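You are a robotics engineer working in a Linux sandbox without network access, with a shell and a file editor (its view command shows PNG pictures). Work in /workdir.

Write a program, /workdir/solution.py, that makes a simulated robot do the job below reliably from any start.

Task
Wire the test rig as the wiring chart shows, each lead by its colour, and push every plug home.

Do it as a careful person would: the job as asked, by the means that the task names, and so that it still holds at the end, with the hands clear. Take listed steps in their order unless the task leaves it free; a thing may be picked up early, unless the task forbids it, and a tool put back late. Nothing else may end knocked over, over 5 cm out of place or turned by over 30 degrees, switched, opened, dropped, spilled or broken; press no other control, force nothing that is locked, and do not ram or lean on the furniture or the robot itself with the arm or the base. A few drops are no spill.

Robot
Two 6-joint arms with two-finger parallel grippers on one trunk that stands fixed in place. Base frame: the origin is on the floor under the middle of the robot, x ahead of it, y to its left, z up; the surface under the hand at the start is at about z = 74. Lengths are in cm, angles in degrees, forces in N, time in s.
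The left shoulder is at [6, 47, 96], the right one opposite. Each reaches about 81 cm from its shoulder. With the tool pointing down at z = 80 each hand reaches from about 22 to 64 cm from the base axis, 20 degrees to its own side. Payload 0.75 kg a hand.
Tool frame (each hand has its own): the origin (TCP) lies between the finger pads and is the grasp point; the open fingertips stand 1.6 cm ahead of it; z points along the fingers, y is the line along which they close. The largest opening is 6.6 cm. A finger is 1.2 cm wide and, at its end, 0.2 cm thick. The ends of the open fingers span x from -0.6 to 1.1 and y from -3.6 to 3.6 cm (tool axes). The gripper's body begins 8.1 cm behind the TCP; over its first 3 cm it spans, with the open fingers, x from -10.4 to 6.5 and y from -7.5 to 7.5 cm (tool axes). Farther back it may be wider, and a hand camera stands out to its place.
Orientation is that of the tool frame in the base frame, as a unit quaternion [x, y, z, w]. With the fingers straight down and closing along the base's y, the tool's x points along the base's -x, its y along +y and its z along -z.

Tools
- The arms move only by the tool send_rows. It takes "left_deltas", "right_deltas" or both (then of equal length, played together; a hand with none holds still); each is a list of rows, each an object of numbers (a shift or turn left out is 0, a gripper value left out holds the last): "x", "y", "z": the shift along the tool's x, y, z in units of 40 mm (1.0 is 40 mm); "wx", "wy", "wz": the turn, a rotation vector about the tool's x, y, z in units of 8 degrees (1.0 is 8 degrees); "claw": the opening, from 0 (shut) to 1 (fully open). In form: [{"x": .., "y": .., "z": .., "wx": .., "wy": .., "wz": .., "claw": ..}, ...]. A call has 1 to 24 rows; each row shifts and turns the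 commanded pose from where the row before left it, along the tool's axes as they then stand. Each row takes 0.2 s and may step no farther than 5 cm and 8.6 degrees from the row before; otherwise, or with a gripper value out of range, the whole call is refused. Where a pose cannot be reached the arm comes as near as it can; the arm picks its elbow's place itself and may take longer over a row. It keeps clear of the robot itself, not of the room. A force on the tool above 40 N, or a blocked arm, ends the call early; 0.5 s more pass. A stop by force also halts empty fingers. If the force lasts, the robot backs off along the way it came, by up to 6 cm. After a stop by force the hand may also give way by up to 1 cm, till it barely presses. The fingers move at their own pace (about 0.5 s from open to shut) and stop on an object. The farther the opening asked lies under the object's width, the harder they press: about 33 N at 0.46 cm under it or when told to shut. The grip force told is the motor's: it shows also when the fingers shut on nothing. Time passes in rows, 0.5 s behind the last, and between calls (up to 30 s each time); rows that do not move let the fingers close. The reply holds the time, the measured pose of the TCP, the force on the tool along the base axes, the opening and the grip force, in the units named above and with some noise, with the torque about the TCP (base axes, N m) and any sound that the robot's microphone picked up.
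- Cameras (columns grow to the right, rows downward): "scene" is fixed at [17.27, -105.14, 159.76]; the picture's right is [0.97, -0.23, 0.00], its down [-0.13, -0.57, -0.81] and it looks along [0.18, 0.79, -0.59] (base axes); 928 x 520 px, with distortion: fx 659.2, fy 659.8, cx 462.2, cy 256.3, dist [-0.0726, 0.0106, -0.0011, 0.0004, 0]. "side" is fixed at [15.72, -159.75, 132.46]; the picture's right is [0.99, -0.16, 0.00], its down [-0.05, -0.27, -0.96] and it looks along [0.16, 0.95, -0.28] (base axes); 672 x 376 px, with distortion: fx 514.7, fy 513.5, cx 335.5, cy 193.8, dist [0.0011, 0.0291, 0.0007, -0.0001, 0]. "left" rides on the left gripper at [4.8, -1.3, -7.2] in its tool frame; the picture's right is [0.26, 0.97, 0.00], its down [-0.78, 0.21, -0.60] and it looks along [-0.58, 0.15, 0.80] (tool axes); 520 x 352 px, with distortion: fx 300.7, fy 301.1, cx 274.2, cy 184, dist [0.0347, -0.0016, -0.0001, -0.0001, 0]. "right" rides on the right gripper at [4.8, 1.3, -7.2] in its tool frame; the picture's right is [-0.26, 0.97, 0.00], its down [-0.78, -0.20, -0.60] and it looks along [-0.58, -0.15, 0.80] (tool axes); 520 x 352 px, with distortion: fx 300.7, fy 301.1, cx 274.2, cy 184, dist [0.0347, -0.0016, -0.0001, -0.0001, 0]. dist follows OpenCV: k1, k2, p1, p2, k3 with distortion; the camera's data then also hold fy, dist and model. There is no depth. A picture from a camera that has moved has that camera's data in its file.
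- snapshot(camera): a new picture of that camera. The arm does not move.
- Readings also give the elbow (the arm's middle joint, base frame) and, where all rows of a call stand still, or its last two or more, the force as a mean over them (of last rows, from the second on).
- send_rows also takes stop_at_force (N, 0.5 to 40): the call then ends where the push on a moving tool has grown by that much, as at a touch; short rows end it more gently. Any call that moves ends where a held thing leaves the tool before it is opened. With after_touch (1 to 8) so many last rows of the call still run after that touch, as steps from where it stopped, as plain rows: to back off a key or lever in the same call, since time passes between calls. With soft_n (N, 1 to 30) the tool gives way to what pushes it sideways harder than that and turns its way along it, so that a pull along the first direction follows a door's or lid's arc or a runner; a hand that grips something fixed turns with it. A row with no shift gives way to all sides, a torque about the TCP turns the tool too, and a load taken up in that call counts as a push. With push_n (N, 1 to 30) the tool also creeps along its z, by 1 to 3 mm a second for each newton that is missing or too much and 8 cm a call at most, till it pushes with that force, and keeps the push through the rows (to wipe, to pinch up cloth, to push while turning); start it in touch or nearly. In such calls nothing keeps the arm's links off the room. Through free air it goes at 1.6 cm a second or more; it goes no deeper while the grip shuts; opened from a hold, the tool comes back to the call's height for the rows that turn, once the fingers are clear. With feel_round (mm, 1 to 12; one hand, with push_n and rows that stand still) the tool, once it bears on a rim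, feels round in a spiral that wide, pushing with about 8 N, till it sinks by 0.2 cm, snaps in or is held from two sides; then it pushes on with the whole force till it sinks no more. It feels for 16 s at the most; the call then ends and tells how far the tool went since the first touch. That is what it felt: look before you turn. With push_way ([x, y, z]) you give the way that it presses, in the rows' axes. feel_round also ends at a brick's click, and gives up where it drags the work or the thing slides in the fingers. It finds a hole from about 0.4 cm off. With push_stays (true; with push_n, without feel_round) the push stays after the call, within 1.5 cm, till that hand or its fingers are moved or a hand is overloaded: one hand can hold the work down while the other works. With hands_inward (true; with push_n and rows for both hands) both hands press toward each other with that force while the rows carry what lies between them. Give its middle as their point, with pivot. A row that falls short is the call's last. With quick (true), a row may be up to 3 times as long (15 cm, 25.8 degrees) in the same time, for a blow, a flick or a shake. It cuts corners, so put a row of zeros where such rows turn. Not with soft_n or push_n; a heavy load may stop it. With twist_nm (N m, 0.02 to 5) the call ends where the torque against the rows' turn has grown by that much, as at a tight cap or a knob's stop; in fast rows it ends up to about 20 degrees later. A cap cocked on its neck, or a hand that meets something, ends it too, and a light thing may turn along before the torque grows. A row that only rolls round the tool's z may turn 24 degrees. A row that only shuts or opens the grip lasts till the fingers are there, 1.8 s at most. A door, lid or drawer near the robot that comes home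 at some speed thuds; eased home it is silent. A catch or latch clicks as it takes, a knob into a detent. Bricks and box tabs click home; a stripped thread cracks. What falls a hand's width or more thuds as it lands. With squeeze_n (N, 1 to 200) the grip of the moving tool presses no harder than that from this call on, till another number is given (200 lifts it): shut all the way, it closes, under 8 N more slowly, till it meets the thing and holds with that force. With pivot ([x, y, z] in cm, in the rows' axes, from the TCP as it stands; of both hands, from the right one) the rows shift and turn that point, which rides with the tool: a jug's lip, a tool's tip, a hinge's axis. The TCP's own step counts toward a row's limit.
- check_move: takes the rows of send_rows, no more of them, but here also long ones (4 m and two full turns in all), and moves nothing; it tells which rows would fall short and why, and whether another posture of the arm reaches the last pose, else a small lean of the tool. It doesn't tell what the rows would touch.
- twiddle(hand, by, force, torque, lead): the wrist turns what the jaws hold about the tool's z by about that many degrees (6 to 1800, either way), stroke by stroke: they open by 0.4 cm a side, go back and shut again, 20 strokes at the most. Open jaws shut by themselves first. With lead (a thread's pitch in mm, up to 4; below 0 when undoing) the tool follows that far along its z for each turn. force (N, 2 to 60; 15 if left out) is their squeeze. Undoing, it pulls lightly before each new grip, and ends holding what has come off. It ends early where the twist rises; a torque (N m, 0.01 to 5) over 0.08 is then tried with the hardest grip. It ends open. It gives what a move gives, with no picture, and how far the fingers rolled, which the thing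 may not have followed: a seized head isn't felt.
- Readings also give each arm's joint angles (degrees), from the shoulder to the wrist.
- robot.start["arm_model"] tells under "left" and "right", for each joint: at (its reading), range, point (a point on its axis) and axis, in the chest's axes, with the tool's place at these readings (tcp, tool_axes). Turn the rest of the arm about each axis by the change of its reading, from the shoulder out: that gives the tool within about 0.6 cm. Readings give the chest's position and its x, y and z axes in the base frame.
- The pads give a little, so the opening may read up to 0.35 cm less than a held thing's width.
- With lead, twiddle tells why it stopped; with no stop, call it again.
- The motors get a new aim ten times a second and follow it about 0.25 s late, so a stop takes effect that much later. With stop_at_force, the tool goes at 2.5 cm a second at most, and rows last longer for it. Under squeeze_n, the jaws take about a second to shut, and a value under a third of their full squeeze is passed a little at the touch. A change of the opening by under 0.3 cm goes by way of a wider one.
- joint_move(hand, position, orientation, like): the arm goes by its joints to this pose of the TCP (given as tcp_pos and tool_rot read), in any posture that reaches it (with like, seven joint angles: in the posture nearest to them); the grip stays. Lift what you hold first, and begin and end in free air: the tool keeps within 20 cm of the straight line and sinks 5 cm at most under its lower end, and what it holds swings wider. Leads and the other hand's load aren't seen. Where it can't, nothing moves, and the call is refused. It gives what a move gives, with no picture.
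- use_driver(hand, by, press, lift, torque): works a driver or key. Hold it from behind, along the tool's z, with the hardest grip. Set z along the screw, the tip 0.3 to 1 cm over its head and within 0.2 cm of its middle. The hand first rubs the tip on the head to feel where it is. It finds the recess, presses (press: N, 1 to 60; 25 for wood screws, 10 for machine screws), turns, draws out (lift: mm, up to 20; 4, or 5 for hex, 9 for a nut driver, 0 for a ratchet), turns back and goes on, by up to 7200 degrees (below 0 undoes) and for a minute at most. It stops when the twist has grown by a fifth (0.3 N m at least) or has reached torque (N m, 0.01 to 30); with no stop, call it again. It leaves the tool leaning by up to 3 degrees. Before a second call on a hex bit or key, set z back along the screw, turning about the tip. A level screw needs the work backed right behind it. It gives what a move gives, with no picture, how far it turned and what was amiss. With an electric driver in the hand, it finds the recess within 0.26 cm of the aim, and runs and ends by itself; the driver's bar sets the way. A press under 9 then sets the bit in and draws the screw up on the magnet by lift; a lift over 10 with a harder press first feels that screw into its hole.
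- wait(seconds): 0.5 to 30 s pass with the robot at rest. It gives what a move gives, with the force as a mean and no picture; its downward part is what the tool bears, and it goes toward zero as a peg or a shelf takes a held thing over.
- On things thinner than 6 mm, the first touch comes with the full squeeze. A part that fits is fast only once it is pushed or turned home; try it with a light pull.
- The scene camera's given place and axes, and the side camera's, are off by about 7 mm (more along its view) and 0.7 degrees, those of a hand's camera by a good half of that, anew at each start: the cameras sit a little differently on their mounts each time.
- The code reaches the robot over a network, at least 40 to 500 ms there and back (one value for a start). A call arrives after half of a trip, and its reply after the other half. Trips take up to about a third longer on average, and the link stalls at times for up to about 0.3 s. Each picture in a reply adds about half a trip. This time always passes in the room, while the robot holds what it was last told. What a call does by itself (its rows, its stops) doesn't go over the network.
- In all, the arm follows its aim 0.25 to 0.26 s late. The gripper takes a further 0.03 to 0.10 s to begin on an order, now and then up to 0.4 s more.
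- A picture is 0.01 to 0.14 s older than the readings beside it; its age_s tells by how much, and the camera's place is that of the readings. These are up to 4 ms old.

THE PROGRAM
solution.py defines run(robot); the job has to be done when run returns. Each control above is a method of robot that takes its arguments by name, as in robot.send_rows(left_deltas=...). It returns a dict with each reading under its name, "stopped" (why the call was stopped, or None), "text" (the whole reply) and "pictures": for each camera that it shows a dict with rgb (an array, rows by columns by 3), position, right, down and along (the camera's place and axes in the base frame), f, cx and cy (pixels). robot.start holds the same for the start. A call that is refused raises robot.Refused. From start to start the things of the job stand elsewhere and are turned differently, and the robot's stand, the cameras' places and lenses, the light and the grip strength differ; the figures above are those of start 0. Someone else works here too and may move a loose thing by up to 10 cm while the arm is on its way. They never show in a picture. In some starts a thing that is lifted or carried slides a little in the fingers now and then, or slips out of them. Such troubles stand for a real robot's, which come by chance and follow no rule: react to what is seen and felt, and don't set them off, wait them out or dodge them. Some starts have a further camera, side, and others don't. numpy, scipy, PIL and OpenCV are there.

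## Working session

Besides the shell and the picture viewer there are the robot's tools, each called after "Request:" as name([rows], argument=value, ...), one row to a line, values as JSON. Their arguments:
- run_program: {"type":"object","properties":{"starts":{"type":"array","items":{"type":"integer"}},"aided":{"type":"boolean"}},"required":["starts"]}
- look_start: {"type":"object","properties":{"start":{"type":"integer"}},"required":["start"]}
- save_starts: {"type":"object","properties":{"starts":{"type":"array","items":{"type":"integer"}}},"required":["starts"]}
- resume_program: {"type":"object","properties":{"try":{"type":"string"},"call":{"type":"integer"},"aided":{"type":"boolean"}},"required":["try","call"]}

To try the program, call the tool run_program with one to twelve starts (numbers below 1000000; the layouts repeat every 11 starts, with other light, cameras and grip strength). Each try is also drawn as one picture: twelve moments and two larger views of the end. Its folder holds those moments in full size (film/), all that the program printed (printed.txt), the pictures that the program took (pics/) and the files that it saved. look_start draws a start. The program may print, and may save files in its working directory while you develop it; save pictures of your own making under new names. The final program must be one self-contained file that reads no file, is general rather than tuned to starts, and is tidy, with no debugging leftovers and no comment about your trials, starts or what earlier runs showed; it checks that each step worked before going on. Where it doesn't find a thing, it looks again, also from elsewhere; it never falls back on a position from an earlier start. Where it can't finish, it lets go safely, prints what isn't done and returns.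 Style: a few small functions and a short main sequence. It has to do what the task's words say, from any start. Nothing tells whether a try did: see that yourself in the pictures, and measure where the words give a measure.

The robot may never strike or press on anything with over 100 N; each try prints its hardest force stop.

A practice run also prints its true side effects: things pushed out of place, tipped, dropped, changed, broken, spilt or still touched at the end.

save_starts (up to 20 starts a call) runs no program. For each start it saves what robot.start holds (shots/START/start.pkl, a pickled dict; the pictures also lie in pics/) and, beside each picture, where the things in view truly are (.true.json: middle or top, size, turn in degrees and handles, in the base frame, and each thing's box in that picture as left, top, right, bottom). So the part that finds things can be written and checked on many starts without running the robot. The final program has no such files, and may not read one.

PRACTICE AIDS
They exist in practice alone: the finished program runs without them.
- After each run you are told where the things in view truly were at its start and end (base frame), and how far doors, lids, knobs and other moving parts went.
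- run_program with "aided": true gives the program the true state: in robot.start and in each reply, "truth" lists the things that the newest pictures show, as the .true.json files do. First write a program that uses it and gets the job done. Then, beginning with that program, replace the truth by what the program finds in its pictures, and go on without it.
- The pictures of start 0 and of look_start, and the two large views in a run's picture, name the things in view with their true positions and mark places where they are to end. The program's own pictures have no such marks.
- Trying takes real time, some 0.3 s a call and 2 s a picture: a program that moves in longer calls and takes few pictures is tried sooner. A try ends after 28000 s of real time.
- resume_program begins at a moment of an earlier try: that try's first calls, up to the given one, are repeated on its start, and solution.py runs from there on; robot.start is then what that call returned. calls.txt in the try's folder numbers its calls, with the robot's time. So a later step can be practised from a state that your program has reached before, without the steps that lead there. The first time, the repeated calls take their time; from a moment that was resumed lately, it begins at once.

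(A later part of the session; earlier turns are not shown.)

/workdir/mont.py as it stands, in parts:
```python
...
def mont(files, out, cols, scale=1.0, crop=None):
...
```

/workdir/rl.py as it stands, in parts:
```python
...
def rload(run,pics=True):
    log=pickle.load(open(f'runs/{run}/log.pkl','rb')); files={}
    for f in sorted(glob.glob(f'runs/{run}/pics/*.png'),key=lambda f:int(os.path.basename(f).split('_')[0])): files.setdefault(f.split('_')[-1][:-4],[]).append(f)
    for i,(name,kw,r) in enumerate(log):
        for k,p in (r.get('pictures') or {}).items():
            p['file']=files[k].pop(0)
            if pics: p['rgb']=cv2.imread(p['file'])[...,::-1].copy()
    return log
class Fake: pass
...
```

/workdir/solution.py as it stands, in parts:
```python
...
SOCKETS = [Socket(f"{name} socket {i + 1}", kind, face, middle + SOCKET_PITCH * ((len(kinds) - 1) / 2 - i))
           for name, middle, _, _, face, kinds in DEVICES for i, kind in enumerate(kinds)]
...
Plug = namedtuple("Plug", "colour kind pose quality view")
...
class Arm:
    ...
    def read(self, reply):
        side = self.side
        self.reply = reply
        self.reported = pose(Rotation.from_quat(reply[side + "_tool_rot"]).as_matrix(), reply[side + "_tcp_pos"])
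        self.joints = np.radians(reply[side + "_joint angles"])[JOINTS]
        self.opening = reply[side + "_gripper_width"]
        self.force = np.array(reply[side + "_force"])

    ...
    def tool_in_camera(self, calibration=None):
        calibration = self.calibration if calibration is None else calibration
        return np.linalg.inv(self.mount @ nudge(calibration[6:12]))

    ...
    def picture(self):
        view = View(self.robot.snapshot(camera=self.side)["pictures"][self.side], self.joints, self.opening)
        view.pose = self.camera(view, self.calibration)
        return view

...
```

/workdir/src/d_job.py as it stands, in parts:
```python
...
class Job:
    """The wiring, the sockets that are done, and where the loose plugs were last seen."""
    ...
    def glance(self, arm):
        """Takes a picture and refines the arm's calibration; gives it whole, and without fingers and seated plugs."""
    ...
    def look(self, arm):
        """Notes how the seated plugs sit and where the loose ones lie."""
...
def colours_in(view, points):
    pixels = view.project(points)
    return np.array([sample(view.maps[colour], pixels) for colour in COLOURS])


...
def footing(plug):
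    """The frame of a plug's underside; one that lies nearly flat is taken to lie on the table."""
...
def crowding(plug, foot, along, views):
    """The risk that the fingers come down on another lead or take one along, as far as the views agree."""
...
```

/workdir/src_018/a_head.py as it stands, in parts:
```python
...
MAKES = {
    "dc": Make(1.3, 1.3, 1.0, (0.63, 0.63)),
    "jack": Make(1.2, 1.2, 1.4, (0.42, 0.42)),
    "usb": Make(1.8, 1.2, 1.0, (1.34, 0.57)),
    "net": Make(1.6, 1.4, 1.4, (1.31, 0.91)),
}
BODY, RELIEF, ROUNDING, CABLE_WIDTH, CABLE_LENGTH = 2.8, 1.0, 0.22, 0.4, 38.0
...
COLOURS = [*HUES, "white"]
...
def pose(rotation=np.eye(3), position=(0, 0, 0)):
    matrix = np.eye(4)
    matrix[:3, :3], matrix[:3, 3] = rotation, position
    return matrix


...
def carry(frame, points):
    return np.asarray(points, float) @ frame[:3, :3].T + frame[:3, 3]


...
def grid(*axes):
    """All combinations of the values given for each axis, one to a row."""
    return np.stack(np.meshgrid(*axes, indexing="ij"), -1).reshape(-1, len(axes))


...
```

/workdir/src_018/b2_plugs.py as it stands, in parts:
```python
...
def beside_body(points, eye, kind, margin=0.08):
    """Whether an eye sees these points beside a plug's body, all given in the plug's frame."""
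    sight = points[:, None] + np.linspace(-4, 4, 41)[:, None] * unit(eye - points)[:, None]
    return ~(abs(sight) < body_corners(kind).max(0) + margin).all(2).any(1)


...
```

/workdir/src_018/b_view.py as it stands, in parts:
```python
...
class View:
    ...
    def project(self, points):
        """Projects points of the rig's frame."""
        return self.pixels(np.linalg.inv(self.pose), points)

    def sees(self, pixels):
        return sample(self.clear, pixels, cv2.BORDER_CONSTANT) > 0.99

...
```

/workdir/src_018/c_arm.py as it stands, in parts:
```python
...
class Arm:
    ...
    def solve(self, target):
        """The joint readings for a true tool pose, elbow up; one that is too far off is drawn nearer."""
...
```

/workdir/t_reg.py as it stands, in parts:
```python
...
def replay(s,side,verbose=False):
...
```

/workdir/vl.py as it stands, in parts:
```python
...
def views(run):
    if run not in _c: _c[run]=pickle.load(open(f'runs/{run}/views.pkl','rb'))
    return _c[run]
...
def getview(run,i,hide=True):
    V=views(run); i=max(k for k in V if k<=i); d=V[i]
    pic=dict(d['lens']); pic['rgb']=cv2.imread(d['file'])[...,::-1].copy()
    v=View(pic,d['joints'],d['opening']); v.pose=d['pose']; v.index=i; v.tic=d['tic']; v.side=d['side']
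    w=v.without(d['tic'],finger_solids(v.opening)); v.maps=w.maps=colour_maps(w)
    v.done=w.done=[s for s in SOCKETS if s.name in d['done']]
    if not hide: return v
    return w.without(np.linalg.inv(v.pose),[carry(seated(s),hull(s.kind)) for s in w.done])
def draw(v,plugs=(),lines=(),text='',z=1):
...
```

Request:
run_program(starts=[0,1,2,3])

```text
start 0: the program ran to its end; ended at 815 s after 589 calls; force stops 1, the hardest at 40 N; side effects: none; picture: runs/018_start0/film.png
truly, at the start (base frame, cm): red lead middle [36.0, 39.3, 74.3]; red plug middle [48.0, 42.7, 74.6], turned -89.0 degrees; red plug middle [48.2, 36.5, 74.6], turned -89.0 degrees; orange lead middle [35.6, 17.8, 74.7]; orange plug middle [47.8, 17.9, 74.6], turned -101.0 degrees; orange plug middle [46.6, 11.8, 74.6], turned -101.0 degrees; blue lead middle [26.2, 18.0, 74.2]; blue plug middle [36.3, 25.8, 74.7], turned -67.0 degrees; blue plug middle [38.7, 20.1, 74.7], turned -67.0 degrees; white lead middle [34.0, -6.0, 74.3]; white plug middle [46.5, -5.1, 74.6], turned -100.0 degrees; white plug middle [45.4, -11.2, 74.6], turned -100.0 degrees; purple lead middle [39.1, 7.8, 74.3]; purple plug middle [51.6, 6.4, 74.6], turned -111.0 degrees; purple plug middle [49.4, 0.6, 74.6], turned -111.0 degrees; green lead middle [36.4, -37.9, 74.3]
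truly, at the end (base frame, cm): red lead middle [43.8, 24.7, 75.5]; red plug middle [53.8, 37.3, 77.2], turned -89.0 degrees; red plug middle [53.8, 10.5, 77.2], turned -91.0 degrees; orange lead middle [43.9, 31.2, 76.2]; orange plug middle [53.8, 41.7, 77.2], turned -89.0 degrees; orange plug middle [53.8, 30.2, 77.3], turned -89.0 degrees; blue lead middle [42.7, 15.8, 75.7]; blue plug middle [53.9, 25.8, 77.2], turned -89.0 degrees; blue plug middle [54.0, 6.0, 77.3], turned -89.0 degrees; white lead middle [42.8, 7.7, 75.4]; white plug middle [53.8, 18.3, 77.2], turned -89.0 degrees; white plug middle [53.8, 1.6, 77.2], turned -89.0 degrees; purple lead middle [42.7, -7.1, 75.5]; purple plug middle [53.8, -2.7, 77.2], turned -90.0 degrees; purple plug middle [53.7, -15.0, 77.3], turned -91.0 degrees; green lead middle [42.2, -15.5, 75.6]
Trouble with the blue lead: the fingers caught more than they should
Trouble with the blue lead: stopped in row 1 (left hand): the force on the tool passed its limit at 40 N (the readings are from after the stop); the commanded pose is now the measured one

start 1: the program ran to its end; ended at 1052 s after 839 calls; force stops 1, the hardest at 40 N; side effects: none; picture: runs/018_start1/film.png
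truly, at the start (base frame, cm): red lead middle [33.1, 37.8, 74.3]; red plug middle [44.9, 42.1, 74.6], turned -85.0 degrees; red plug middle [45.5, 35.9, 74.6], turned -85.0 degrees; orange lead middle [37.8, 18.1, 74.8]; orange plug middle [50.1, 19.4, 74.6], turned -99.0 degrees; orange plug middle [49.1, 13.2, 74.6], turned -99.0 degrees; blue lead middle [29.7, 17.3, 74.3]; blue plug middle [41.8, 21.0, 74.7], turned -87.0 degrees; blue plug middle [42.1, 14.8, 74.7], turned -87.0 degrees; white lead middle [34.2, -5.6, 74.4]; white plug middle [47.0, -6.9, 74.6], turned -110.0 degrees; white plug middle [44.1, -12.6, 74.6], turned -108.0 degrees; purple lead middle [33.7, -1.0, 74.4]; purple plug middle [44.1, 6.1, 74.6], turned -73.0 degrees; purple plug middle [46.0, 0.2, 74.6], turned -72.0 degrees; green lead middle [34.8, -38.9, 74.3]
truly, at the end (base frame, cm): red lead middle [43.7, 23.9, 75.5]; red plug middle [53.8, 37.3, 77.2], turned -89.0 degrees; red plug middle [53.8, 10.5, 77.2], turned -92.0 degrees; orange lead middle [42.3, 34.5, 75.7]; orange plug middle [53.8, 41.7, 77.2], turned -90.0 degrees; orange plug middle [53.8, 30.2, 77.2], turned -90.0 degrees; blue lead middle [42.7, 15.0, 75.5]; blue plug middle [53.9, 25.8, 77.2], turned -90.0 degrees; blue plug middle [54.0, 6.0, 77.3], turned -90.0 degrees; white lead middle [42.2, 9.6, 75.6]; white plug middle [53.7, 18.2, 77.2], turned -89.0 degrees; white plug middle [53.7, 1.6, 77.2], turned -91.0 degrees; purple lead middle [41.9, -9.1, 75.9]; purple plug middle [53.8, -2.8, 77.2], turned -90.0 degrees; purple plug middle [53.8, -15.1, 77.3], turned -90.0 degrees; green lead middle [44.9, -13.3, 75.9]
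Trouble with the green lead: stopped in row 6 (right hand): the force on the tool passed its limit at 40 N (the readings are from after the stop); the commanded pose is now the measured one
Trouble with the green lead: the fingers caught more than they should
Trouble with the purple lead: the fingers caught more than they should

start 2: the program ran to its end; ended at 1211 s after 880 calls; force stops 0; side effects: none; picture: runs/018_start2/film.png
truly, at the start (base frame, cm): red lead middle [37.5, 41.0, 74.4]; red plug middle [50.2, 45.3, 74.6], turned -82.0 degrees; red plug middle [48.7, 40.0, 74.6], turned -80.0 degrees; orange lead middle [31.5, 15.1, 74.3]; orange plug middle [43.4, 19.3, 74.6], turned -85.0 degrees; orange plug middle [43.9, 13.1, 74.6], turned -85.0 degrees; blue lead middle [41.0, 33.4, 74.4]; blue plug middle [53.4, 33.9, 74.7], turned -103.0 degrees; blue plug middle [52.6, 27.8, 74.7], turned -102.0 degrees; white lead middle [38.5, -9.0, 74.3]; white plug middle [50.4, -5.4, 74.6], turned -87.0 degrees; white plug middle [50.7, -11.6, 74.6], turned -87.0 degrees; purple lead middle [40.2, 3.0, 74.3]; purple plug middle [52.0, 7.2, 74.6], turned -85.0 degrees; purple plug middle [52.6, 1.0, 74.6], turned -85.0 degrees; green lead middle [29.4, -33.2, 74.4]
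truly, at the end (base frame, cm): red lead middle [44.5, 24.2, 75.4]; red plug middle [53.8, 37.2, 77.2], turned -88.0 degrees; red plug middle [53.7, 10.5, 77.2], turned -94.0 degrees; orange lead middle [46.7, 28.3, 75.8]; orange plug middle [53.7, 41.6, 77.2], turned -86.0 degrees; orange plug middle [53.6, 30.1, 77.2], turned -87.0 degrees; blue lead middle [46.9, 17.6, 76.3]; blue plug middle [54.0, 6.1, 77.3], turned -91.0 degrees; blue plug middle [53.9, 25.8, 77.3], turned 90.0 degrees; white lead middle [43.0, 7.1, 75.1]; white plug middle [53.6, 18.1, 77.1], turned -84.0 degrees; white plug middle [53.8, 1.6, 77.2], turned -89.0 degrees; purple lead middle [46.1, -5.9, 76.3]; purple plug middle [53.8, -15.1, 77.2], turned -91.0 degrees; purple plug middle [53.8, -2.8, 77.2], turned 90.0 degrees; green lead middle [42.7, -17.3, 75.5]
The plug has come out of SCANNER socket 2
Trouble with the blue lead: the fingers caught more than they should
Trouble with the blue lead: the fingers caught more than they should
Trouble with the blue lead: the fingers caught more than they should
Trouble with the blue lead: the fingers caught more than they should
Trouble with the blue lead: the fingers shut on nothing
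Trouble with the purple lead: the fingers caught more than they should
Trouble with the purple lead: the fingers shut on nothing
Trouble with the blue lead: the fingers shut on nothing
The plug has come out of CONTROLLER socket 2

start 3: the program ran to its end; ended at 913 s after 518 calls; force stops 0; side effects: none; picture: runs/018_start3/film.png
truly, at the start (base frame, cm): red lead middle [34.0, 35.4, 74.4]; red plug middle [42.3, 44.9, 74.6], turned -59.0 degrees; red plug middle [45.6, 39.7, 74.6], turned -58.0 degrees; orange lead middle [33.7, 14.4, 74.3]; orange plug middle [44.4, 17.5, 74.6], turned -70.0 degrees; orange plug middle [46.5, 11.7, 74.6], turned -70.0 degrees; blue lead middle [29.1, 31.9, 74.4]; blue plug middle [41.9, 33.2, 74.7], turned -97.0 degrees; blue plug middle [40.7, 27.0, 74.7], turned -99.0 degrees; white lead middle [35.6, -5.9, 74.3]; white plug middle [47.4, -1.8, 74.6], turned -86.0 degrees; white plug middle [47.9, -8.0, 74.6], turned -86.0 degrees; purple lead middle [27.2, 9.1, 74.3]; purple plug middle [39.8, 8.7, 74.6], turned -106.0 degrees; purple plug middle [38.0, 2.7, 74.6], turned -106.0 degrees; green lead middle [34.8, -21.3, 74.3]
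truly, at the end (base frame, cm): red lead middle [38.7, 28.3, 75.8]; red plug middle [48.8, 42.2, 77.2], turned -88.0 degrees; red plug middle [48.8, 15.4, 77.1], turned -89.0 degrees; orange lead middle [38.2, 37.2, 75.5]; orange plug middle [48.7, 46.6, 77.2], turned -87.0 degrees; orange plug middle [48.8, 35.2, 77.3], turned -89.0 degrees; blue lead middle [38.4, 23.5, 75.7]; blue plug middle [48.9, 30.8, 77.2], turned -90.0 degrees; blue plug middle [49.0, 11.1, 77.2], turned -92.0 degrees; white lead middle [37.1, 15.0, 75.7]; white plug middle [48.7, 23.3, 77.3], turned -89.0 degrees; white plug middle [48.7, 6.6, 77.2], turned -90.0 degrees; purple lead middle [38.3, -4.7, 75.7]; purple plug middle [48.8, -10.0, 77.3], turned -91.0 degrees; purple plug middle [48.8, 2.1, 77.2], turned -89.0 degrees; green lead middle [38.0, -13.0, 75.6]
Trouble with the white lead: a finger came down on something
```

```bash
cd /workdir && cp -r src src_018; grep -E "PLAN|DO|MISHAP|GONE|PRESS|MISS|lay|survey" runs/018_start0/notes.txt | cut -c1-190
```

```text
37 survey or(-7,16,-9) or(-9,10,-11) re(-7,35,0) re(-7,41,0) bl(-19,24,23) bl(-17,18,23) wh(-10,-13,-11) wh(-9,-7,-9)? pu(-4,5,-20) pu(-6,-1,-19) gr(-7,-43,-3)? gr(-7,-37,-1)? ye(-2,-16,-29)
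37 PLAN 0 red SUPPLY socket 2 [-7. 41.] t 54 13
41 DO left (-0.40 16 False) True 0.00 [-7.24 41.17  0.65] 0.39 0.06
60 PLAN 1 red CONTROLLER socket 1 [-7. 35.] t 83 15
62 DO left (-4.30 2 False) False 2.17 [-6.85 34.75  0.66] 16.30 -0.01
67 lay [-10.5  41. ] 0.00
75 PLAN 2 red CONTROLLER socket 1 [-12.  43.] t 105 17
79 DO left (-0.40 16 False) True 0.00 [-12.56  43.41   0.64] 69.43 0.45
98 PLAN 3 yellow STOP socket 1 [ -5. -21.] t 134 20
103 DO right (-0.40 16 False) True 0.00 [ -5.4  -21.23   0.64] -27.11 -1.25
124 PLAN 4 yellow DRIVE socket 2 [ -2. -16.] t 168 23
128 DO right (-0.40 16 False) True 0.00 [ -3.07 -16.58   0.61] 18.20 -0.59
147 PLAN 5 orange SUPPLY socket 1 [-8. 16.] t 197 25
152 DO left (-0.40 16 False) True 0.78 [-7.5  16.29  0.67] -11.81 -0.49
171 PLAN 6 orange SCANNER socket 1 [-9. 10.] t 229 28
173 DO left (-2.80 2 False) False 2.11 [-8.31 10.3   0.66] -30.68 -0.01
178 lay [-10.5  21.5] -25.00
186 PLAN 7 orange SCANNER socket 1 [-6. 19.] t 253 31
190 DO left (-0.40 16 False) True 0.00 [-5.93 18.87  0.68] 2.91 0.10
209 PLAN 8 white CAMERA socket 1 [-9. -7.] t 282 33
213 DO left (-0.40 31 False) True 0.00 [-8.68 -6.79  0.57] -9.35 0.55
234 PLAN 9 white CONTROLLER socket 3 [-10. -13.] t 314 36
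240 DO left (-0.40 31 False) True 0.00 [ -9.58 -11.93   0.59] -60.42 -1.37
260 PLAN 10 purple FORCE socket 1 [-6. -1.] t 350 39
262 DO left (-15.30 2 False) False 2.61 [-5.73 -1.2   0.6 ] -20.54 -0.04
267 lay [-10.5  -7. ] 0.00
275 PLAN 11 purple FORCE socket 1 [-10.  -7.] t 378 41
280 DO right (-0.40 16 False) True 0.00 [-10.45  -6.88   0.58] -1.92 -0.59
300 PLAN 12 purple CONTROLLER socket 4 [-4.  5.] t 411 43
306 PLAN 13 purple CONTROLLER socket 4 [-8.  3.] t 425 45
310 DO right (0.10 26 False) True 1.20 [-9.83  3.78  0.58] 49.63 -0.37
317 lay [-12.  -4.] 50.00
326 survey bl(-17,21,8) bl(-15,18,22) pu(-10,-2,37) gr(-7,-43,-1) gr(-7,-37,-4)? missing 0
326 PLAN 14 purple CONTROLLER socket 4 [-10.  -2.] t 456 47
330 DO right (-0.40 35 False) True 4.76 [-9.83 -1.72  1.14] 38.04 26.39
350 PLAN 15 blue SCANNER socket 2 [-17.  21.] t 485 49
353 DO left (-2.30 2 False) False 2.09 [-17.7   21.84   0.71] 7.54 0.01
358 MISHAP the fingers caught more than they should
362 PLAN 16 blue SCANNER socket 2 [-17.  22.] t 502 51
364 DO left (-4.80 2 False) False 2.19 [-17.49  21.58   0.7 ] 10.87 -0.03
369 lay [-21.  26.] 0.00
377 PLAN 17 blue SCANNER socket 2 [-21.  26.] t 524 53
381 DO left (-0.40 16 False) True 0.00 [-20.64  26.01   0.7 ] -0.64 -0.26
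404 PLAN 18 blue CONTROLLER socket 2 [-17.  18.] t 555 55
406 DO left (-7.80 2 False) False 2.31 [-16.76  18.46   0.7 ] 22.99 0.02
411 lay [-19.5  21.5] -50.00
419 PLAN 19 blue CONTROLLER socket 2 [-19.  21.] t 579 56
421 DO left (-10.80 2 False) False 2.43 [-19.53  21.37   0.7 ] -43.79 0.02
426 MISHAP stopped in row 1 (left hand): the force on the tool passed its limit at 40 N (the readings are from after the stop); the commanded pose is now the measured one
430 PLAN 20 blue CONTROLLER socket 2 [-20.  21.] t 594 57
432 DO left (-4.80 2 False) False 2.69 [-19.72  21.47   0.7 ] -41.43 0.20
437 lay [-21.  11.] -50.00
445 PLAN 21 blue CONTROLLER socket 2 [-21.  11.] t 622 59
447 DO left (-7.80 2 False) False 2.81 [-20.77  10.65   0.7 ] -48.82 0.29
452 lay [-12.   2.] -50.00
460 PLAN 22 blue CONTROLLER socket 2 [-12.   2.] t 647 60
464 DO left (-0.40 16 False) True 0.00 [-11.92   2.43   0.7 ] -43.15 -0.65
484 PLAN 23 green DRIVE socket 1 [ -7. -43.] t 675 62
487 DO right (-4.80 2 False) False 2.19 [ -6.6  -36.61   0.7 ] -0.04 -0.04
492 lay [ -9. -28.] 0.00
500 PLAN 24 green CONTROLLER socket 5 [ -8. -27.] t 700 63
504 DO right (-0.40 16 False) True 0.00 [ -7.95 -27.23   0.68] 26.80 -1.18
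511 lay [-10.5 -25. ] 25.00
518 PLAN 25 green CONTROLLER socket 5 [-10. -25.] t 725 65
522 DO right (-0.40 16 False) True 0.00 [-10.25 -24.95   0.68] 23.46 -0.96
542 PLAN 26 green DRIVE socket 1 [ -7. -43.] t 753 66
546 DO right (-0.40 16 False) True 2.46 [ -7.07 -40.39   0.69] -53.87 1.08
```

View /workdir/runs/018_start0/film.png

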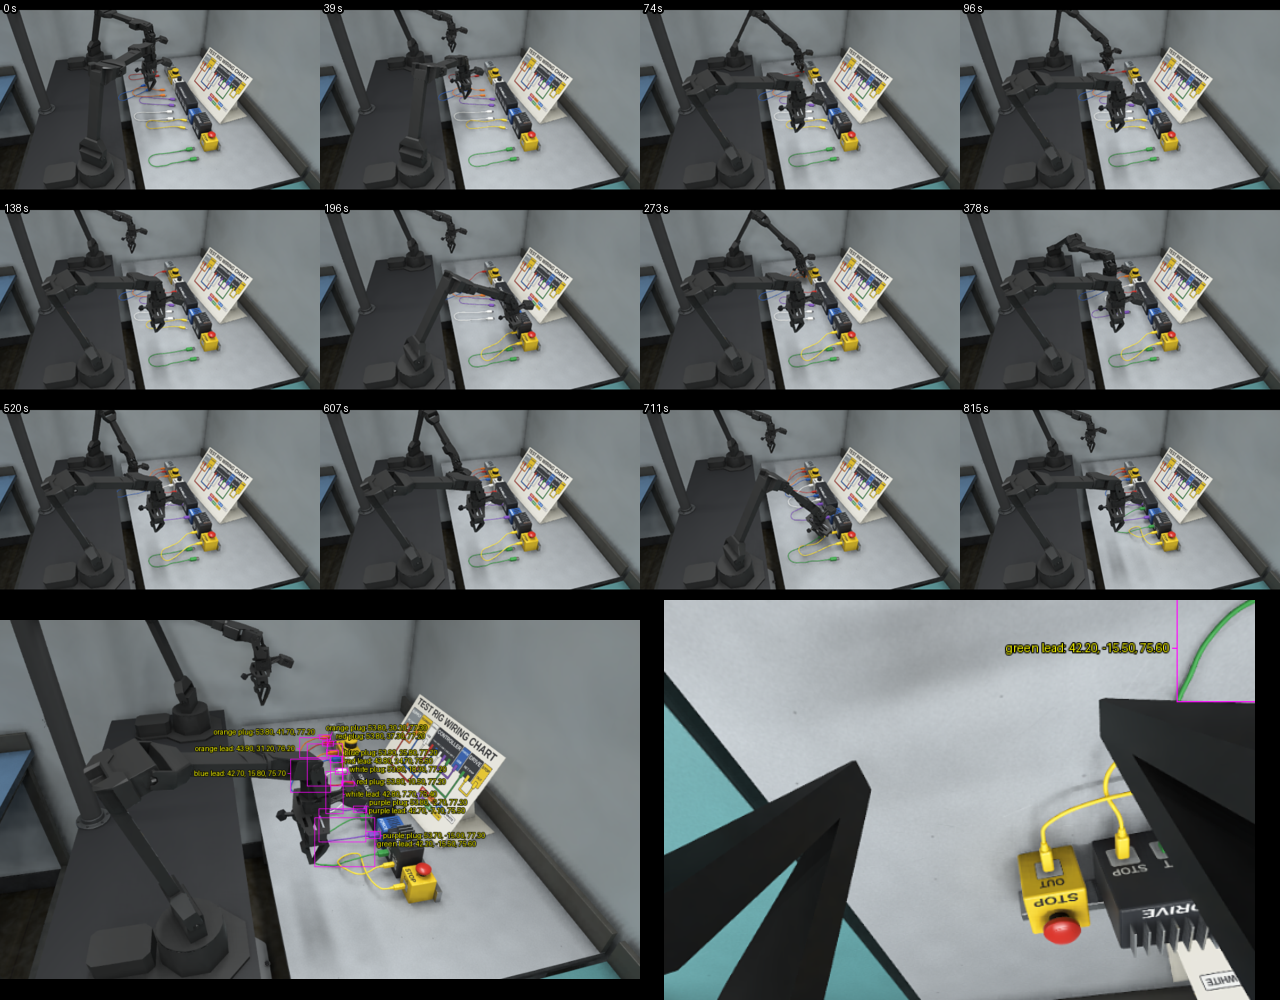

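```bash
cd /workdir && cat replay.py rl.py vl.py mc.py build.py; ls runs/018_start0 runs/018_start0/pics | head -30
```

```text
"""python replay.py RUN... : replays the run's own program on its log and stores every look's pose -> runs/RUN/views.pkl"""
import sys,pickle,os,re
from rl import *
class Refused(Exception): pass
class Replay:
    Refused=Refused
    def __init__(s,log): s.log=log; s.i=0; s.start=log[0][2]
    def __getattr__(s,name):
        def call(**kw):
            s.i+=1
            n,k,r=s.log[s.i]; assert n==name,(s.i,n,name)
            if 'refused' in r: raise Refused(r['refused'])
            return r
        return call
for run in sys.argv[1:]:
    log=rload(run); text=open(f'runs/{run}/solution.py').read().split('# ---- dev recorder')[0]
    g={'__name__':'m'}; exec(text,g); g['note']=lambda *a,**k:None
    rp=Replay(log); out={}; look=g['Job'].look
    def mylook(job,arm,*a,**k):
        pic=look(job,arm,*a,**k)
        out[rp.i]=dict(pose=pic.pose,joints=pic.joints,opening=pic.opening,side=arm.side,tic=arm.tool_in_camera(),cal=arm.calibration,done=[s.name for s in job.done],file=pic.picture['file'],lens={k:v for k,v in pic.picture.items() if k!='rgb'})
        return pic
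    g['Job'].look=mylook
    try: g['run'](rp)
    except Exception as e: print('ended',repr(e))
    pickle.dump(out,open(f'runs/{run}/views.pkl','wb')); print(run,rp.i,len(log),len(out))
import pickle, cv2, numpy as np, glob, os
from mont import mont
np.set_printoptions(precision=2, suppress=True, linewidth=200)
def rload(run,pics=True):
    log=pickle.load(open(f'runs/{run}/log.pkl','rb')); files={}
    for f in sorted(glob.glob(f'runs/{run}/pics/*.png'),key=lambda f:int(os.path.basename(f).split('_')[0])): files.setdefault(f.split('_')[-1][:-4],[]).append(f)
    for i,(name,kw,r) in enumerate(log):
        for k,p in (r.get('pictures') or {}).items():
            p['file']=files[k].pop(0)
            if pics: p['rgb']=cv2.imread(p['file'])[...,::-1].copy()
    return log
class Fake: pass
def src(*extra): return ''.join(open(f).read() for f in ['src/a_head.py','src/b_view.py','src/b2_plugs.py','src/c_arm.py',*extra])
from rl import *
def note(*a,**k): pass
exec(src())
KIND=dict(orange='dc',red='dc',blue='net',white='usb',purple='usb',green='net',yellow='jack')
_c={}
def views(run):
    if run not in _c: _c[run]=pickle.load(open(f'runs/{run}/views.pkl','rb'))
    return _c[run]
def hull(kind): return np.r_[body_corners(kind), [(-BODY / 2 - RELIEF, y, z) for y in (-0.3, 0.3) for z in (-0.3, 0.3)]]
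def getview(run,i,hide=True):
    V=views(run); i=max(k for k in V if k<=i); d=V[i]
    pic=dict(d['lens']); pic['rgb']=cv2.imread(d['file'])[...,::-1].copy()
    v=View(pic,d['joints'],d['opening']); v.pose=d['pose']; v.index=i; v.tic=d['tic']; v.side=d['side']
    w=v.without(d['tic'],finger_solids(v.opening)); v.maps=w.maps=colour_maps(w)
    v.done=w.done=[s for s in SOCKETS if s.name in d['done']]
    if not hide: return v
    return w.without(np.linalg.inv(v.pose),[carry(seated(s),hull(s.kind)) for s in w.done])
def draw(v,plugs=(),lines=(),text='',z=1):
    im=cv2.resize(v.picture['rgb'][...,::-1],None,fx=z,fy=z,interpolation=cv2.INTER_CUBIC); tx=[]
    for p in plugs:
        f=np.linalg.solve(v.pose,p.pose); px=(v.pixels(f,plug_outline(f,p.kind).points)+.5)*z
        for x,y in px: cv2.circle(im,(int(x),int(y)),1 if z>1 else 0,(0,255,0) if p.colour!='green' else (255,0,255),-1)
        tx.append((px.mean(0),'%.2f'%p.quality))
    for L in lines:
        for x,y in (v.project(L)+.5)*z: cv2.circle(im,(int(x),int(y)),2,(255,255,0),-1)
    im=im[::-1,::-1].copy(); H,W=im.shape[:2]
    for (x,y),t in tx: cv2.putText(im,t,(int(W-x+12),int(H-y-14)),0,.45,(0,255,255),1)
    cv2.putText(im,f'{v.index} {text}',(5,18),0,.6,(0,255,255),2); return im
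import sys,cv2
from rl import *
run=sys.argv[1]; log=rload(run,False); ims=[]
sc=1.0
idx=[]
for a in sys.argv[2:]:
    if a.startswith('s'): sc=float(a[1:])
    elif '-' in a: lo,hi=map(int,a.split('-')); idx+=[i for i in range(lo,min(hi+1,len(log))) if log[i][2].get('pictures')]
    else: idx.append(int(a))
for i in idx:
    while not log[i][2].get('pictures'): i-=1
    for k,p in log[i][2]['pictures'].items():
        im=cv2.imread(p['file'])
        if k in('left','right'): im=im[::-1,::-1].copy()
        cv2.putText(im,f'{i} {k}',(5,18),0,.6,(0,255,255),2); ims.append(im)
mont(ims,'v/a.png',min(len(ims),int(1600/sc/ims[0].shape[1])),sc)
import sys
mods=['src/a_head.py','src/b_view.py','src/b2_plugs.py','src/c_arm.py']+sys.argv[1:]
open('solution.py','w').write(''.join(open(m).read() for m in mods))
runs/018_start0:
calls.txt
film
film.png
log.pkl
notes.txt
pics
printed.txt
solution.py

runs/018_start0/pics:
000_left.json
000_left.png
000_right.json
000_right.png
000_scene.json
000_scene.png
000_side.json
000_side.png
003_left.json
003_left.png
006_left.json
006_left.png
008_left.json
008_left.png
010_left.json
010_left.png
014_right.json
014_right.png
016_right.json
```

```bash
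cd /workdir && for s in 1 3; do echo == $s; grep -E "DO|MISHAP|GONE|PRESS|MISS|lay|PLAN" runs/018_start$s/notes.txt | awk '/PLAN/{p=$4" "$5" "$7; next} {print $0, "|", p}' | cut -c1-150; done
```

```text
== 1
37 DO left (-0.40 16 False) True 0.00 [-10.44  40.55   0.65] 5.23 0.22 | red SUPPLY 2
60 DO left (-0.40 16 False) True 0.00 [-9.57 34.06  0.65] 17.51 -0.42 | red CONTROLLER 1
83 DO left (-0.40 16 False) True 0.00 [-5.18 17.77  0.66] -9.48 -0.24 | orange SUPPLY 1
106 DO left (0.10 16 False) True 2.05 [-5.97 11.55  0.68] -16.19 -0.51 | orange SCANNER 1
128 DO left (-0.40 39 False) True 0.00 [-8.24 -8.61  0.57] -18.77 4.21 | white CAMERA 1
155 DO left (-0.40 42 False) True 0.00 [-10.89 -14.44   0.59] -46.68 2.92 | white CONTROLLER 3
179 DO right (-0.40 16 False) True 0.00 [-10.47 -27.41   0.61] 26.27 -0.11 | yellow STOP 1
206 DO right (-0.40 16 False) True 0.00 [-13.07 -21.7    0.61] 33.42 -0.68 | yellow DRIVE 2
232 DO right (-0.40 16 False) True 0.00 [ -8.2  -43.52   0.68] 1.11 -1.00 | green DRIVE 1
257 DO right (-0.40 16 False) True 4.42 [ -7.94 -36.4    0.71] -10.51 -0.67 | green CONTROLLER 5
262 lay [-12.  -41.5] 0.00 | green CONTROLLER 5
271 DO right (-15.80 2 False) False 2.63 [-11.65 -41.62   0.7 ] -50.33 -0.06 | green CONTROLLER 5
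276 lay [-11.44 -41.53] -56.33 | green CONTROLLER 5
292 DO right (-0.40 16 False) True 3.50 [-17.17 -30.06   0.71] 15.44 0.43 | green CONTROLLER 5
300 MISHAP stopped in row 6 (right hand): the force on the tool passed its limit at 40 N (the readings are from after the stop); the commanded pose is
308 DO right (-0.40 16 False) True 1.20 [ -3.78 -14.04   0.73] 45.83 -1.30 | green CONTROLLER 5
313 MISHAP the fingers caught more than they should | green CONTROLLER 5
319 DO right (-6.80 2 False) False 2.27 [ -3.77 -14.22   0.71] 45.42 -0.09 | green CONTROLLER 5
324 lay [ -7.5 -11.5] 0.00 | green CONTROLLER 5
340 DO right (-0.40 21 False) True 2.00 [-10.57 -12.16   2.02] 13.43 29.60 | green CONTROLLER 5
366 DO left (-8.80 2 False) False 2.35 [-8.57  1.95  0.6 ] 0.98 0.04 | purple FORCE 1
371 lay [-10.5  -2.5] 0.00 | purple FORCE 1
385 DO left (-3.80 2 False) False 2.15 [-13.64  19.43   0.7 ] 1.87 -0.03 | blue SCANNER 2
390 lay [-21.   24.5] 0.00 | blue SCANNER 2
402 DO left (-0.40 16 False) True 0.00 [-20.94  24.62   0.7 ] 2.44 -0.95 | blue SCANNER 2
423 DO left (-4.80 2 False) False 2.19 [-12.97  15.72   0.7 ] 8.39 -0.04 | blue CONTROLLER 2
428 lay [-15.  32.] 25.00 | blue CONTROLLER 2
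440 DO left (-0.40 16 False) True 0.00 [-14.05  32.3    0.71] 69.33 1.27 | blue CONTROLLER 2
731 DO right (-2.30 2 False) False 2.09 [-10.15  -3.29   0.6 ] -23.33 0.02 | purple FORCE 1
736 MISHAP the fingers caught more than they should | purple FORCE 1
743 DO left (-4.80 2 False) False 2.19 [-10.21  -1.8    0.6 ] -26.09 -0.01 | purple FORCE 1
748 lay [-18.   -5.5] 0.00 | purple FORCE 1
761 DO right (-0.40 16 False) True 1.20 [-17.48  -5.78   0.6 ] 1.10 -0.96 | purple FORCE 1
783 DO left (-10.80 2 False) False 2.43 [-11.53   6.4    0.6 ] 52.40 -0.02 | purple CONTROLLER 4
788 lay [-7.5 -8.5] -25.00 | purple CONTROLLER 4
801 DO right (-0.40 26 False) True 0.00 [-6.71 -7.17  0.59] -17.37 -1.61 | purple CONTROLLER 4
== 3
39 DO left (-0.40 16 False) True 0.00 [-8.06 38.35  0.65] 31.71 -0.22 | red SUPPLY 2
62 DO left (-0.40 16 False) True 0.00 [-4.66 33.05  0.65] 36.83 -0.00 | red CONTROLLER 1
85 DO left (-3.80 2 False) False 2.15 [-5.81 10.93  0.66] 21.23 -0.08 | orange SUPPLY 1
90 lay [-7.5 17. ] 0.00 | orange SUPPLY 1
102 DO left (-0.40 16 False) True 0.00 [-7.48 17.38  0.66] 13.42 -0.23 | orange SUPPLY 1
128 DO left (-0.40 16 False) True 0.00 [-8.91 25.82  0.7 ] 3.85 -0.97 | orange SCANNER 1
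153 DO left (-0.40 16 False) True 1.02 [-9.76 20.36  0.7 ] -7.26 -0.78 | blue CONTROLLER 2
177 DO left (-0.40 16 False) True 0.78 [-7.68 11.75  0.66] 88.58 -0.39 | orange SCANNER 1
184 lay [-7.5 20. ] 0.00 | orange SCANNER 1
195 DO left (-0.40 16 False) True 0.78 [-7.21 19.84  1.09] 14.83 21.60 | orange SCANNER 1
220 DO left (-0.40 26 False) True 0.00 [-2.86 -8.45  0.56] 4.54 -0.11 | white CAMERA 1
247 DO left (-0.40 26 False) True 0.00 [ -2.87 -13.38   0.56] -39.52 1.40 | white CONTROLLER 3
251 MISHAP a finger came down on something | white CONTROLLER 3
261 DO left (-0.40 26 False) True 1.20 [ -2.9  -13.34   0.56] -39.83 1.45 | white CONTROLLER 3
288 DO right (-0.40 21 False) True 0.00 [ -3.7  -31.89   0.67] -32.76 0.17 | green CONTROLLER 5
313 DO right (-0.40 16 False) True 0.00 [ -6.65 -37.03   0.69] -53.63 -0.67 | green DRIVE 1
339 DO left (-0.40 16 False) True 0.00 [-12.11  -3.78   0.57] -19.53 -0.84 | purple FORCE 1
363 DO left (-5.80 2 False) False 2.23 [-9.38  2.73  0.6 ] 15.43 0.02 | purple FORCE 1
368 lay [-12.   -2.5] 0.00 | purple FORCE 1
378 DO left (-3.30 2 False) False 2.13 [-9.88  1.6   0.6 ] 13.77 -0.01 | purple FORCE 1
383 lay [-12.   -2.5] 0.00 | purple FORCE 1
393 DO left (-7.80 2 False) False 2.31 [-10.77   0.77   0.6 ] 18.24 -0.00 | purple FORCE 1
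398 lay [-13.5  -4. ] 0.00 | purple FORCE 1
411 DO right (-0.40 16 False) True 0.00 [-12.69  -1.73   0.6 ] 1.42 -0.75 | purple FORCE 1
433 DO right (-8.30 2 False) False 2.33 [-11.65 -18.59   0.6 ] 20.96 -0.05 | yellow STOP 1
438 lay [-15.  -26.5] 0.00 | yellow STOP 1
450 DO right (-0.40 16 False) True 0.00 [-13.12 -26.95   0.63] -29.21 -1.07 | yellow STOP 1
475 DO right (-0.40 16 False) True 0.00 [-11.97 -16.81   0.61] 57.23 0.10 | yellow DRIVE 2
```

```bash
cd /workdir && cat > replay.py <<'E'
"""python replay.py RUN... : replays the run's own program on its log; stores every glance and the job's state after it -> runs/RUN/views.pkl"""
import sys,pickle,os,re,io,contextlib
from rl import *
class Refused(Exception): pass
class Replay:
    Refused=Refused
    def __init__(s,log): s.log=log; s.i=0; s.start=log[0][2]
    def __getattr__(s,name):
        def call(**kw):
            s.i+=1
            n,k,r=s.log[s.i]; assert n==name,(s.i,n,name)
            if 'refused' in r: raise Refused(r['refused'])
            if r.get('pictures'):
                r=dict(r,pictures={k:dict(p,rgb=cv2.imread(p['file'])[...,::-1].copy(),index=s.i) for k,p in r['pictures'].items()})
            return r
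        return call
for run in sys.argv[1:]:
    log=rload(run,False); text=open(f'runs/{run}/solution.py').read().split('# ---- dev recorder')[0]
    for p in log[0][2]['pictures'].values(): p['rgb']=cv2.imread(p['file'])[...,::-1].copy()
    g={'__name__':'m'}; exec(text,g); g['note']=lambda *a,**k:None
    rp=Replay(log); out={}; look=g['Job'].look; glance=g['Job'].glance
    def state(job):
        return dict(done=[s.name for s in job.done],wiring={s.name:c for s,c in job.wiring.items()},setbacks=dict(job.setbacks),views=[v.picture['index'] for v in job.views],
            plugs=[(p.colour,p.kind,p.pose,p.quality,p.view.picture['index']) for p in job.plugs],parked=[a.side for a in job.parked],
            arms=[dict(calibration=a.calibration,joints=a.joints,reported=a.reported,covariance=a.covariance,opening=a.opening) for a in job.arms])
    def myglance(job,arm,*a,**k):
        pic,view=glance(job,arm,*a,**k)
        out[rp.i]=dict(pose=pic.pose,joints=pic.joints,opening=pic.opening,side=arm.side,tic=arm.tool_in_camera(),cal=arm.calibration,file=pic.picture['file'],lens={k:v for k,v in pic.picture.items() if k!='rgb'},kind='glance',**state(job))
        return pic,view
    def mylook(job,arm,*a,**k):
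        v=look(job,arm,*a,**k); out[rp.i].update(state(job),kind='look'); return v
    g['Job'].look=mylook; g['Job'].glance=myglance
    try:
        with contextlib.redirect_stdout(io.StringIO()): g['run'](rp)
    except Exception as e: print('ended',repr(e))
    pickle.dump(out,open(f'runs/{run}/views.pkl','wb')); print(run,rp.i,len(log),len(out))
E
cat > jl.py <<'E'
from vl import *
exec(open('src/d_job.py').read())
import time,functools
@functools.lru_cache(60)
def gv(run,i): return getview(run,i)
@functools.lru_cache(4)
def startof(run):
    st=rload(run,False)[0][2]
    for p in st['pictures'].values(): p['rgb']=cv2.imread(p['file'])[...,::-1].copy()
    return st
def jobat(run,i):
    V=views(run); i=max(k for k in V if k<=i); d=V[i]
    r=Fake(); r.start=startof(run); job=Job(r); by={s.name:s for s in SOCKETS}
    job.wiring={by[n]:c for n,c in d['wiring'].items()}; job.done={by[n] for n in d['done']}; job.setbacks=Counter(d['setbacks'])
    job.views=[gv(run,k) for k in d['views']]; job.plugs=[Plug(c,k,p,q,gv(run,j)) for c,k,p,q,j in d['plugs']]
    for a,s in zip(job.arms,d['arms']): a.__dict__.update(s)
    job.parked={a for a in job.arms if a.side in d['parked']}; job.index=i
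    return job
E
(python replay.py 018_start0 018_start1 & python replay.py 018_start2 018_start3; wait)
```

```text
018_start2 880 881 187
018_start3 518 519 94
018_start0 589 590 107
018_start1 839 840 229
```

```bash
cd /workdir && cat > t3.py <<'E'
from jl import *
def crowd_points(plug, foot, along, views):
    make, loose = MAKES[plug.kind], along < -BODY / 2
    side = (CABLE_WIDTH + 0.2 * (along > -3) if loose else make.width) / 2
    landing = grid(along + np.linspace(-0.66, 0.66, 5), np.outer((1, -1), side + np.array([0.25, 0.5, 0.8])), (0.2, 1.1, 2.0))
    between = grid(np.arange(-1.8, 2.3, 0.4), (-0.3, 0.3), make.height + np.array([0.2, 1.0]))
    points = carry(foot, np.r_[landing, between])
    taken = (colours_in(views[0], points) > 0.6) & views[0].sees(views[0].project(points))
    eye, own = np.linalg.solve(plug.pose, views[0].pose)[:3, 3], taken[COLOURS.index(plug.colour)]
    own &= beside_body(carry(np.linalg.inv(plug.pose), points), eye, plug.kind, 0.2)
    own &= np.r_[(abs(landing[:, 1]) > 0.65) & (landing[:, 2] < 0.5 + (not loose)), np.zeros(len(between), bool)]
    return points,taken
ims=[]
for run,i,col,xy in [('018_start0',62,'red',(-7,35)),('018_start0',173,'orange',(-8,10)),('018_start0',262,'purple',(-6,-1)),('018_start0',353,'blue',(-17,22)),('018_start0',406,'blue',(-17,18)),('018_start0',421,'blue',(-19,21)),('018_start0',487,'green',(-7,-37)),('018_start3',85,'orange',(-6,11)),('018_start3',433,'yellow',(-12,-19))]:
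    job=jobat(run,i); p=min(job.loose(col),key=lambda p:np.hypot(*(p.pose[:2,3]-xy)))
    pts,tk=crowd_points(p,footing(p),-0.4,[p.view])
    print(run,i,col,crowding(p,footing(p),-0.4,[p.view]),dict(zip(COLOURS,tk.sum(1))))
    ims.append(draw(p.view,[p],[pts[tk.any(0)]] if tk.any() else [],col))
mont(ims,'v/a.png',3,1)
E
python t3.py
```

```text
018_start0 62 red 3.297297297297297 {'red': np.int64(11), 'orange': np.int64(0), 'yellow': np.int64(0), 'green': np.int64(0), 'blue': np.int64(0), 'purple': np.int64(0), 'white': np.int64(0)}
018_start0 173 orange 4.804780876494024 {'red': np.int64(25), 'orange': np.int64(0), 'yellow': np.int64(0), 'green': np.int64(0), 'blue': np.int64(0), 'purple': np.int64(0), 'white': np.int64(0)}
018_start0 262 purple 4.421052631578948 {'red': np.int64(0), 'orange': np.int64(0), 'yellow': np.int64(0), 'green': np.int64(0), 'blue': np.int64(0), 'purple': np.int64(0), 'white': np.int64(14)}
018_start0 353 blue 4.159509202453989 {'red': np.int64(2), 'orange': np.int64(10), 'yellow': np.int64(0), 'green': np.int64(0), 'blue': np.int64(0), 'purple': np.int64(0), 'white': np.int64(0)}
018_start0 406 blue 2.6666666666666665 {'red': np.int64(4), 'orange': np.int64(0), 'yellow': np.int64(0), 'green': np.int64(0), 'blue': np.int64(0), 'purple': np.int64(0), 'white': np.int64(0)}
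018_start0 421 blue 3.6923076923076925 {'red': np.int64(0), 'orange': np.int64(0), 'yellow': np.int64(0), 'green': np.int64(0), 'blue': np.int64(0), 'purple': np.int64(0), 'white': np.int64(8)}
018_start0 487 green 4.695652173913044 {'red': np.int64(0), 'orange': np.int64(0), 'yellow': np.int64(18), 'green': np.int64(0), 'blue': np.int64(0), 'purple': np.int64(0), 'white': np.int64(0)}
018_start3 85 orange 4.136645962732919 {'red': np.int64(16), 'orange': np.int64(0), 'yellow': np.int64(0), 'green': np.int64(0), 'blue': np.int64(0), 'purple': np.int64(0), 'white': np.int64(0)}
018_start3 433 yellow 4.695652173913044 {'red': np.int64(0), 'orange': np.int64(0), 'yellow': np.int64(25), 'green': np.int64(0), 'blue': np.int64(0), 'purple': np.int64(0), 'white': np.int64(0)}
```

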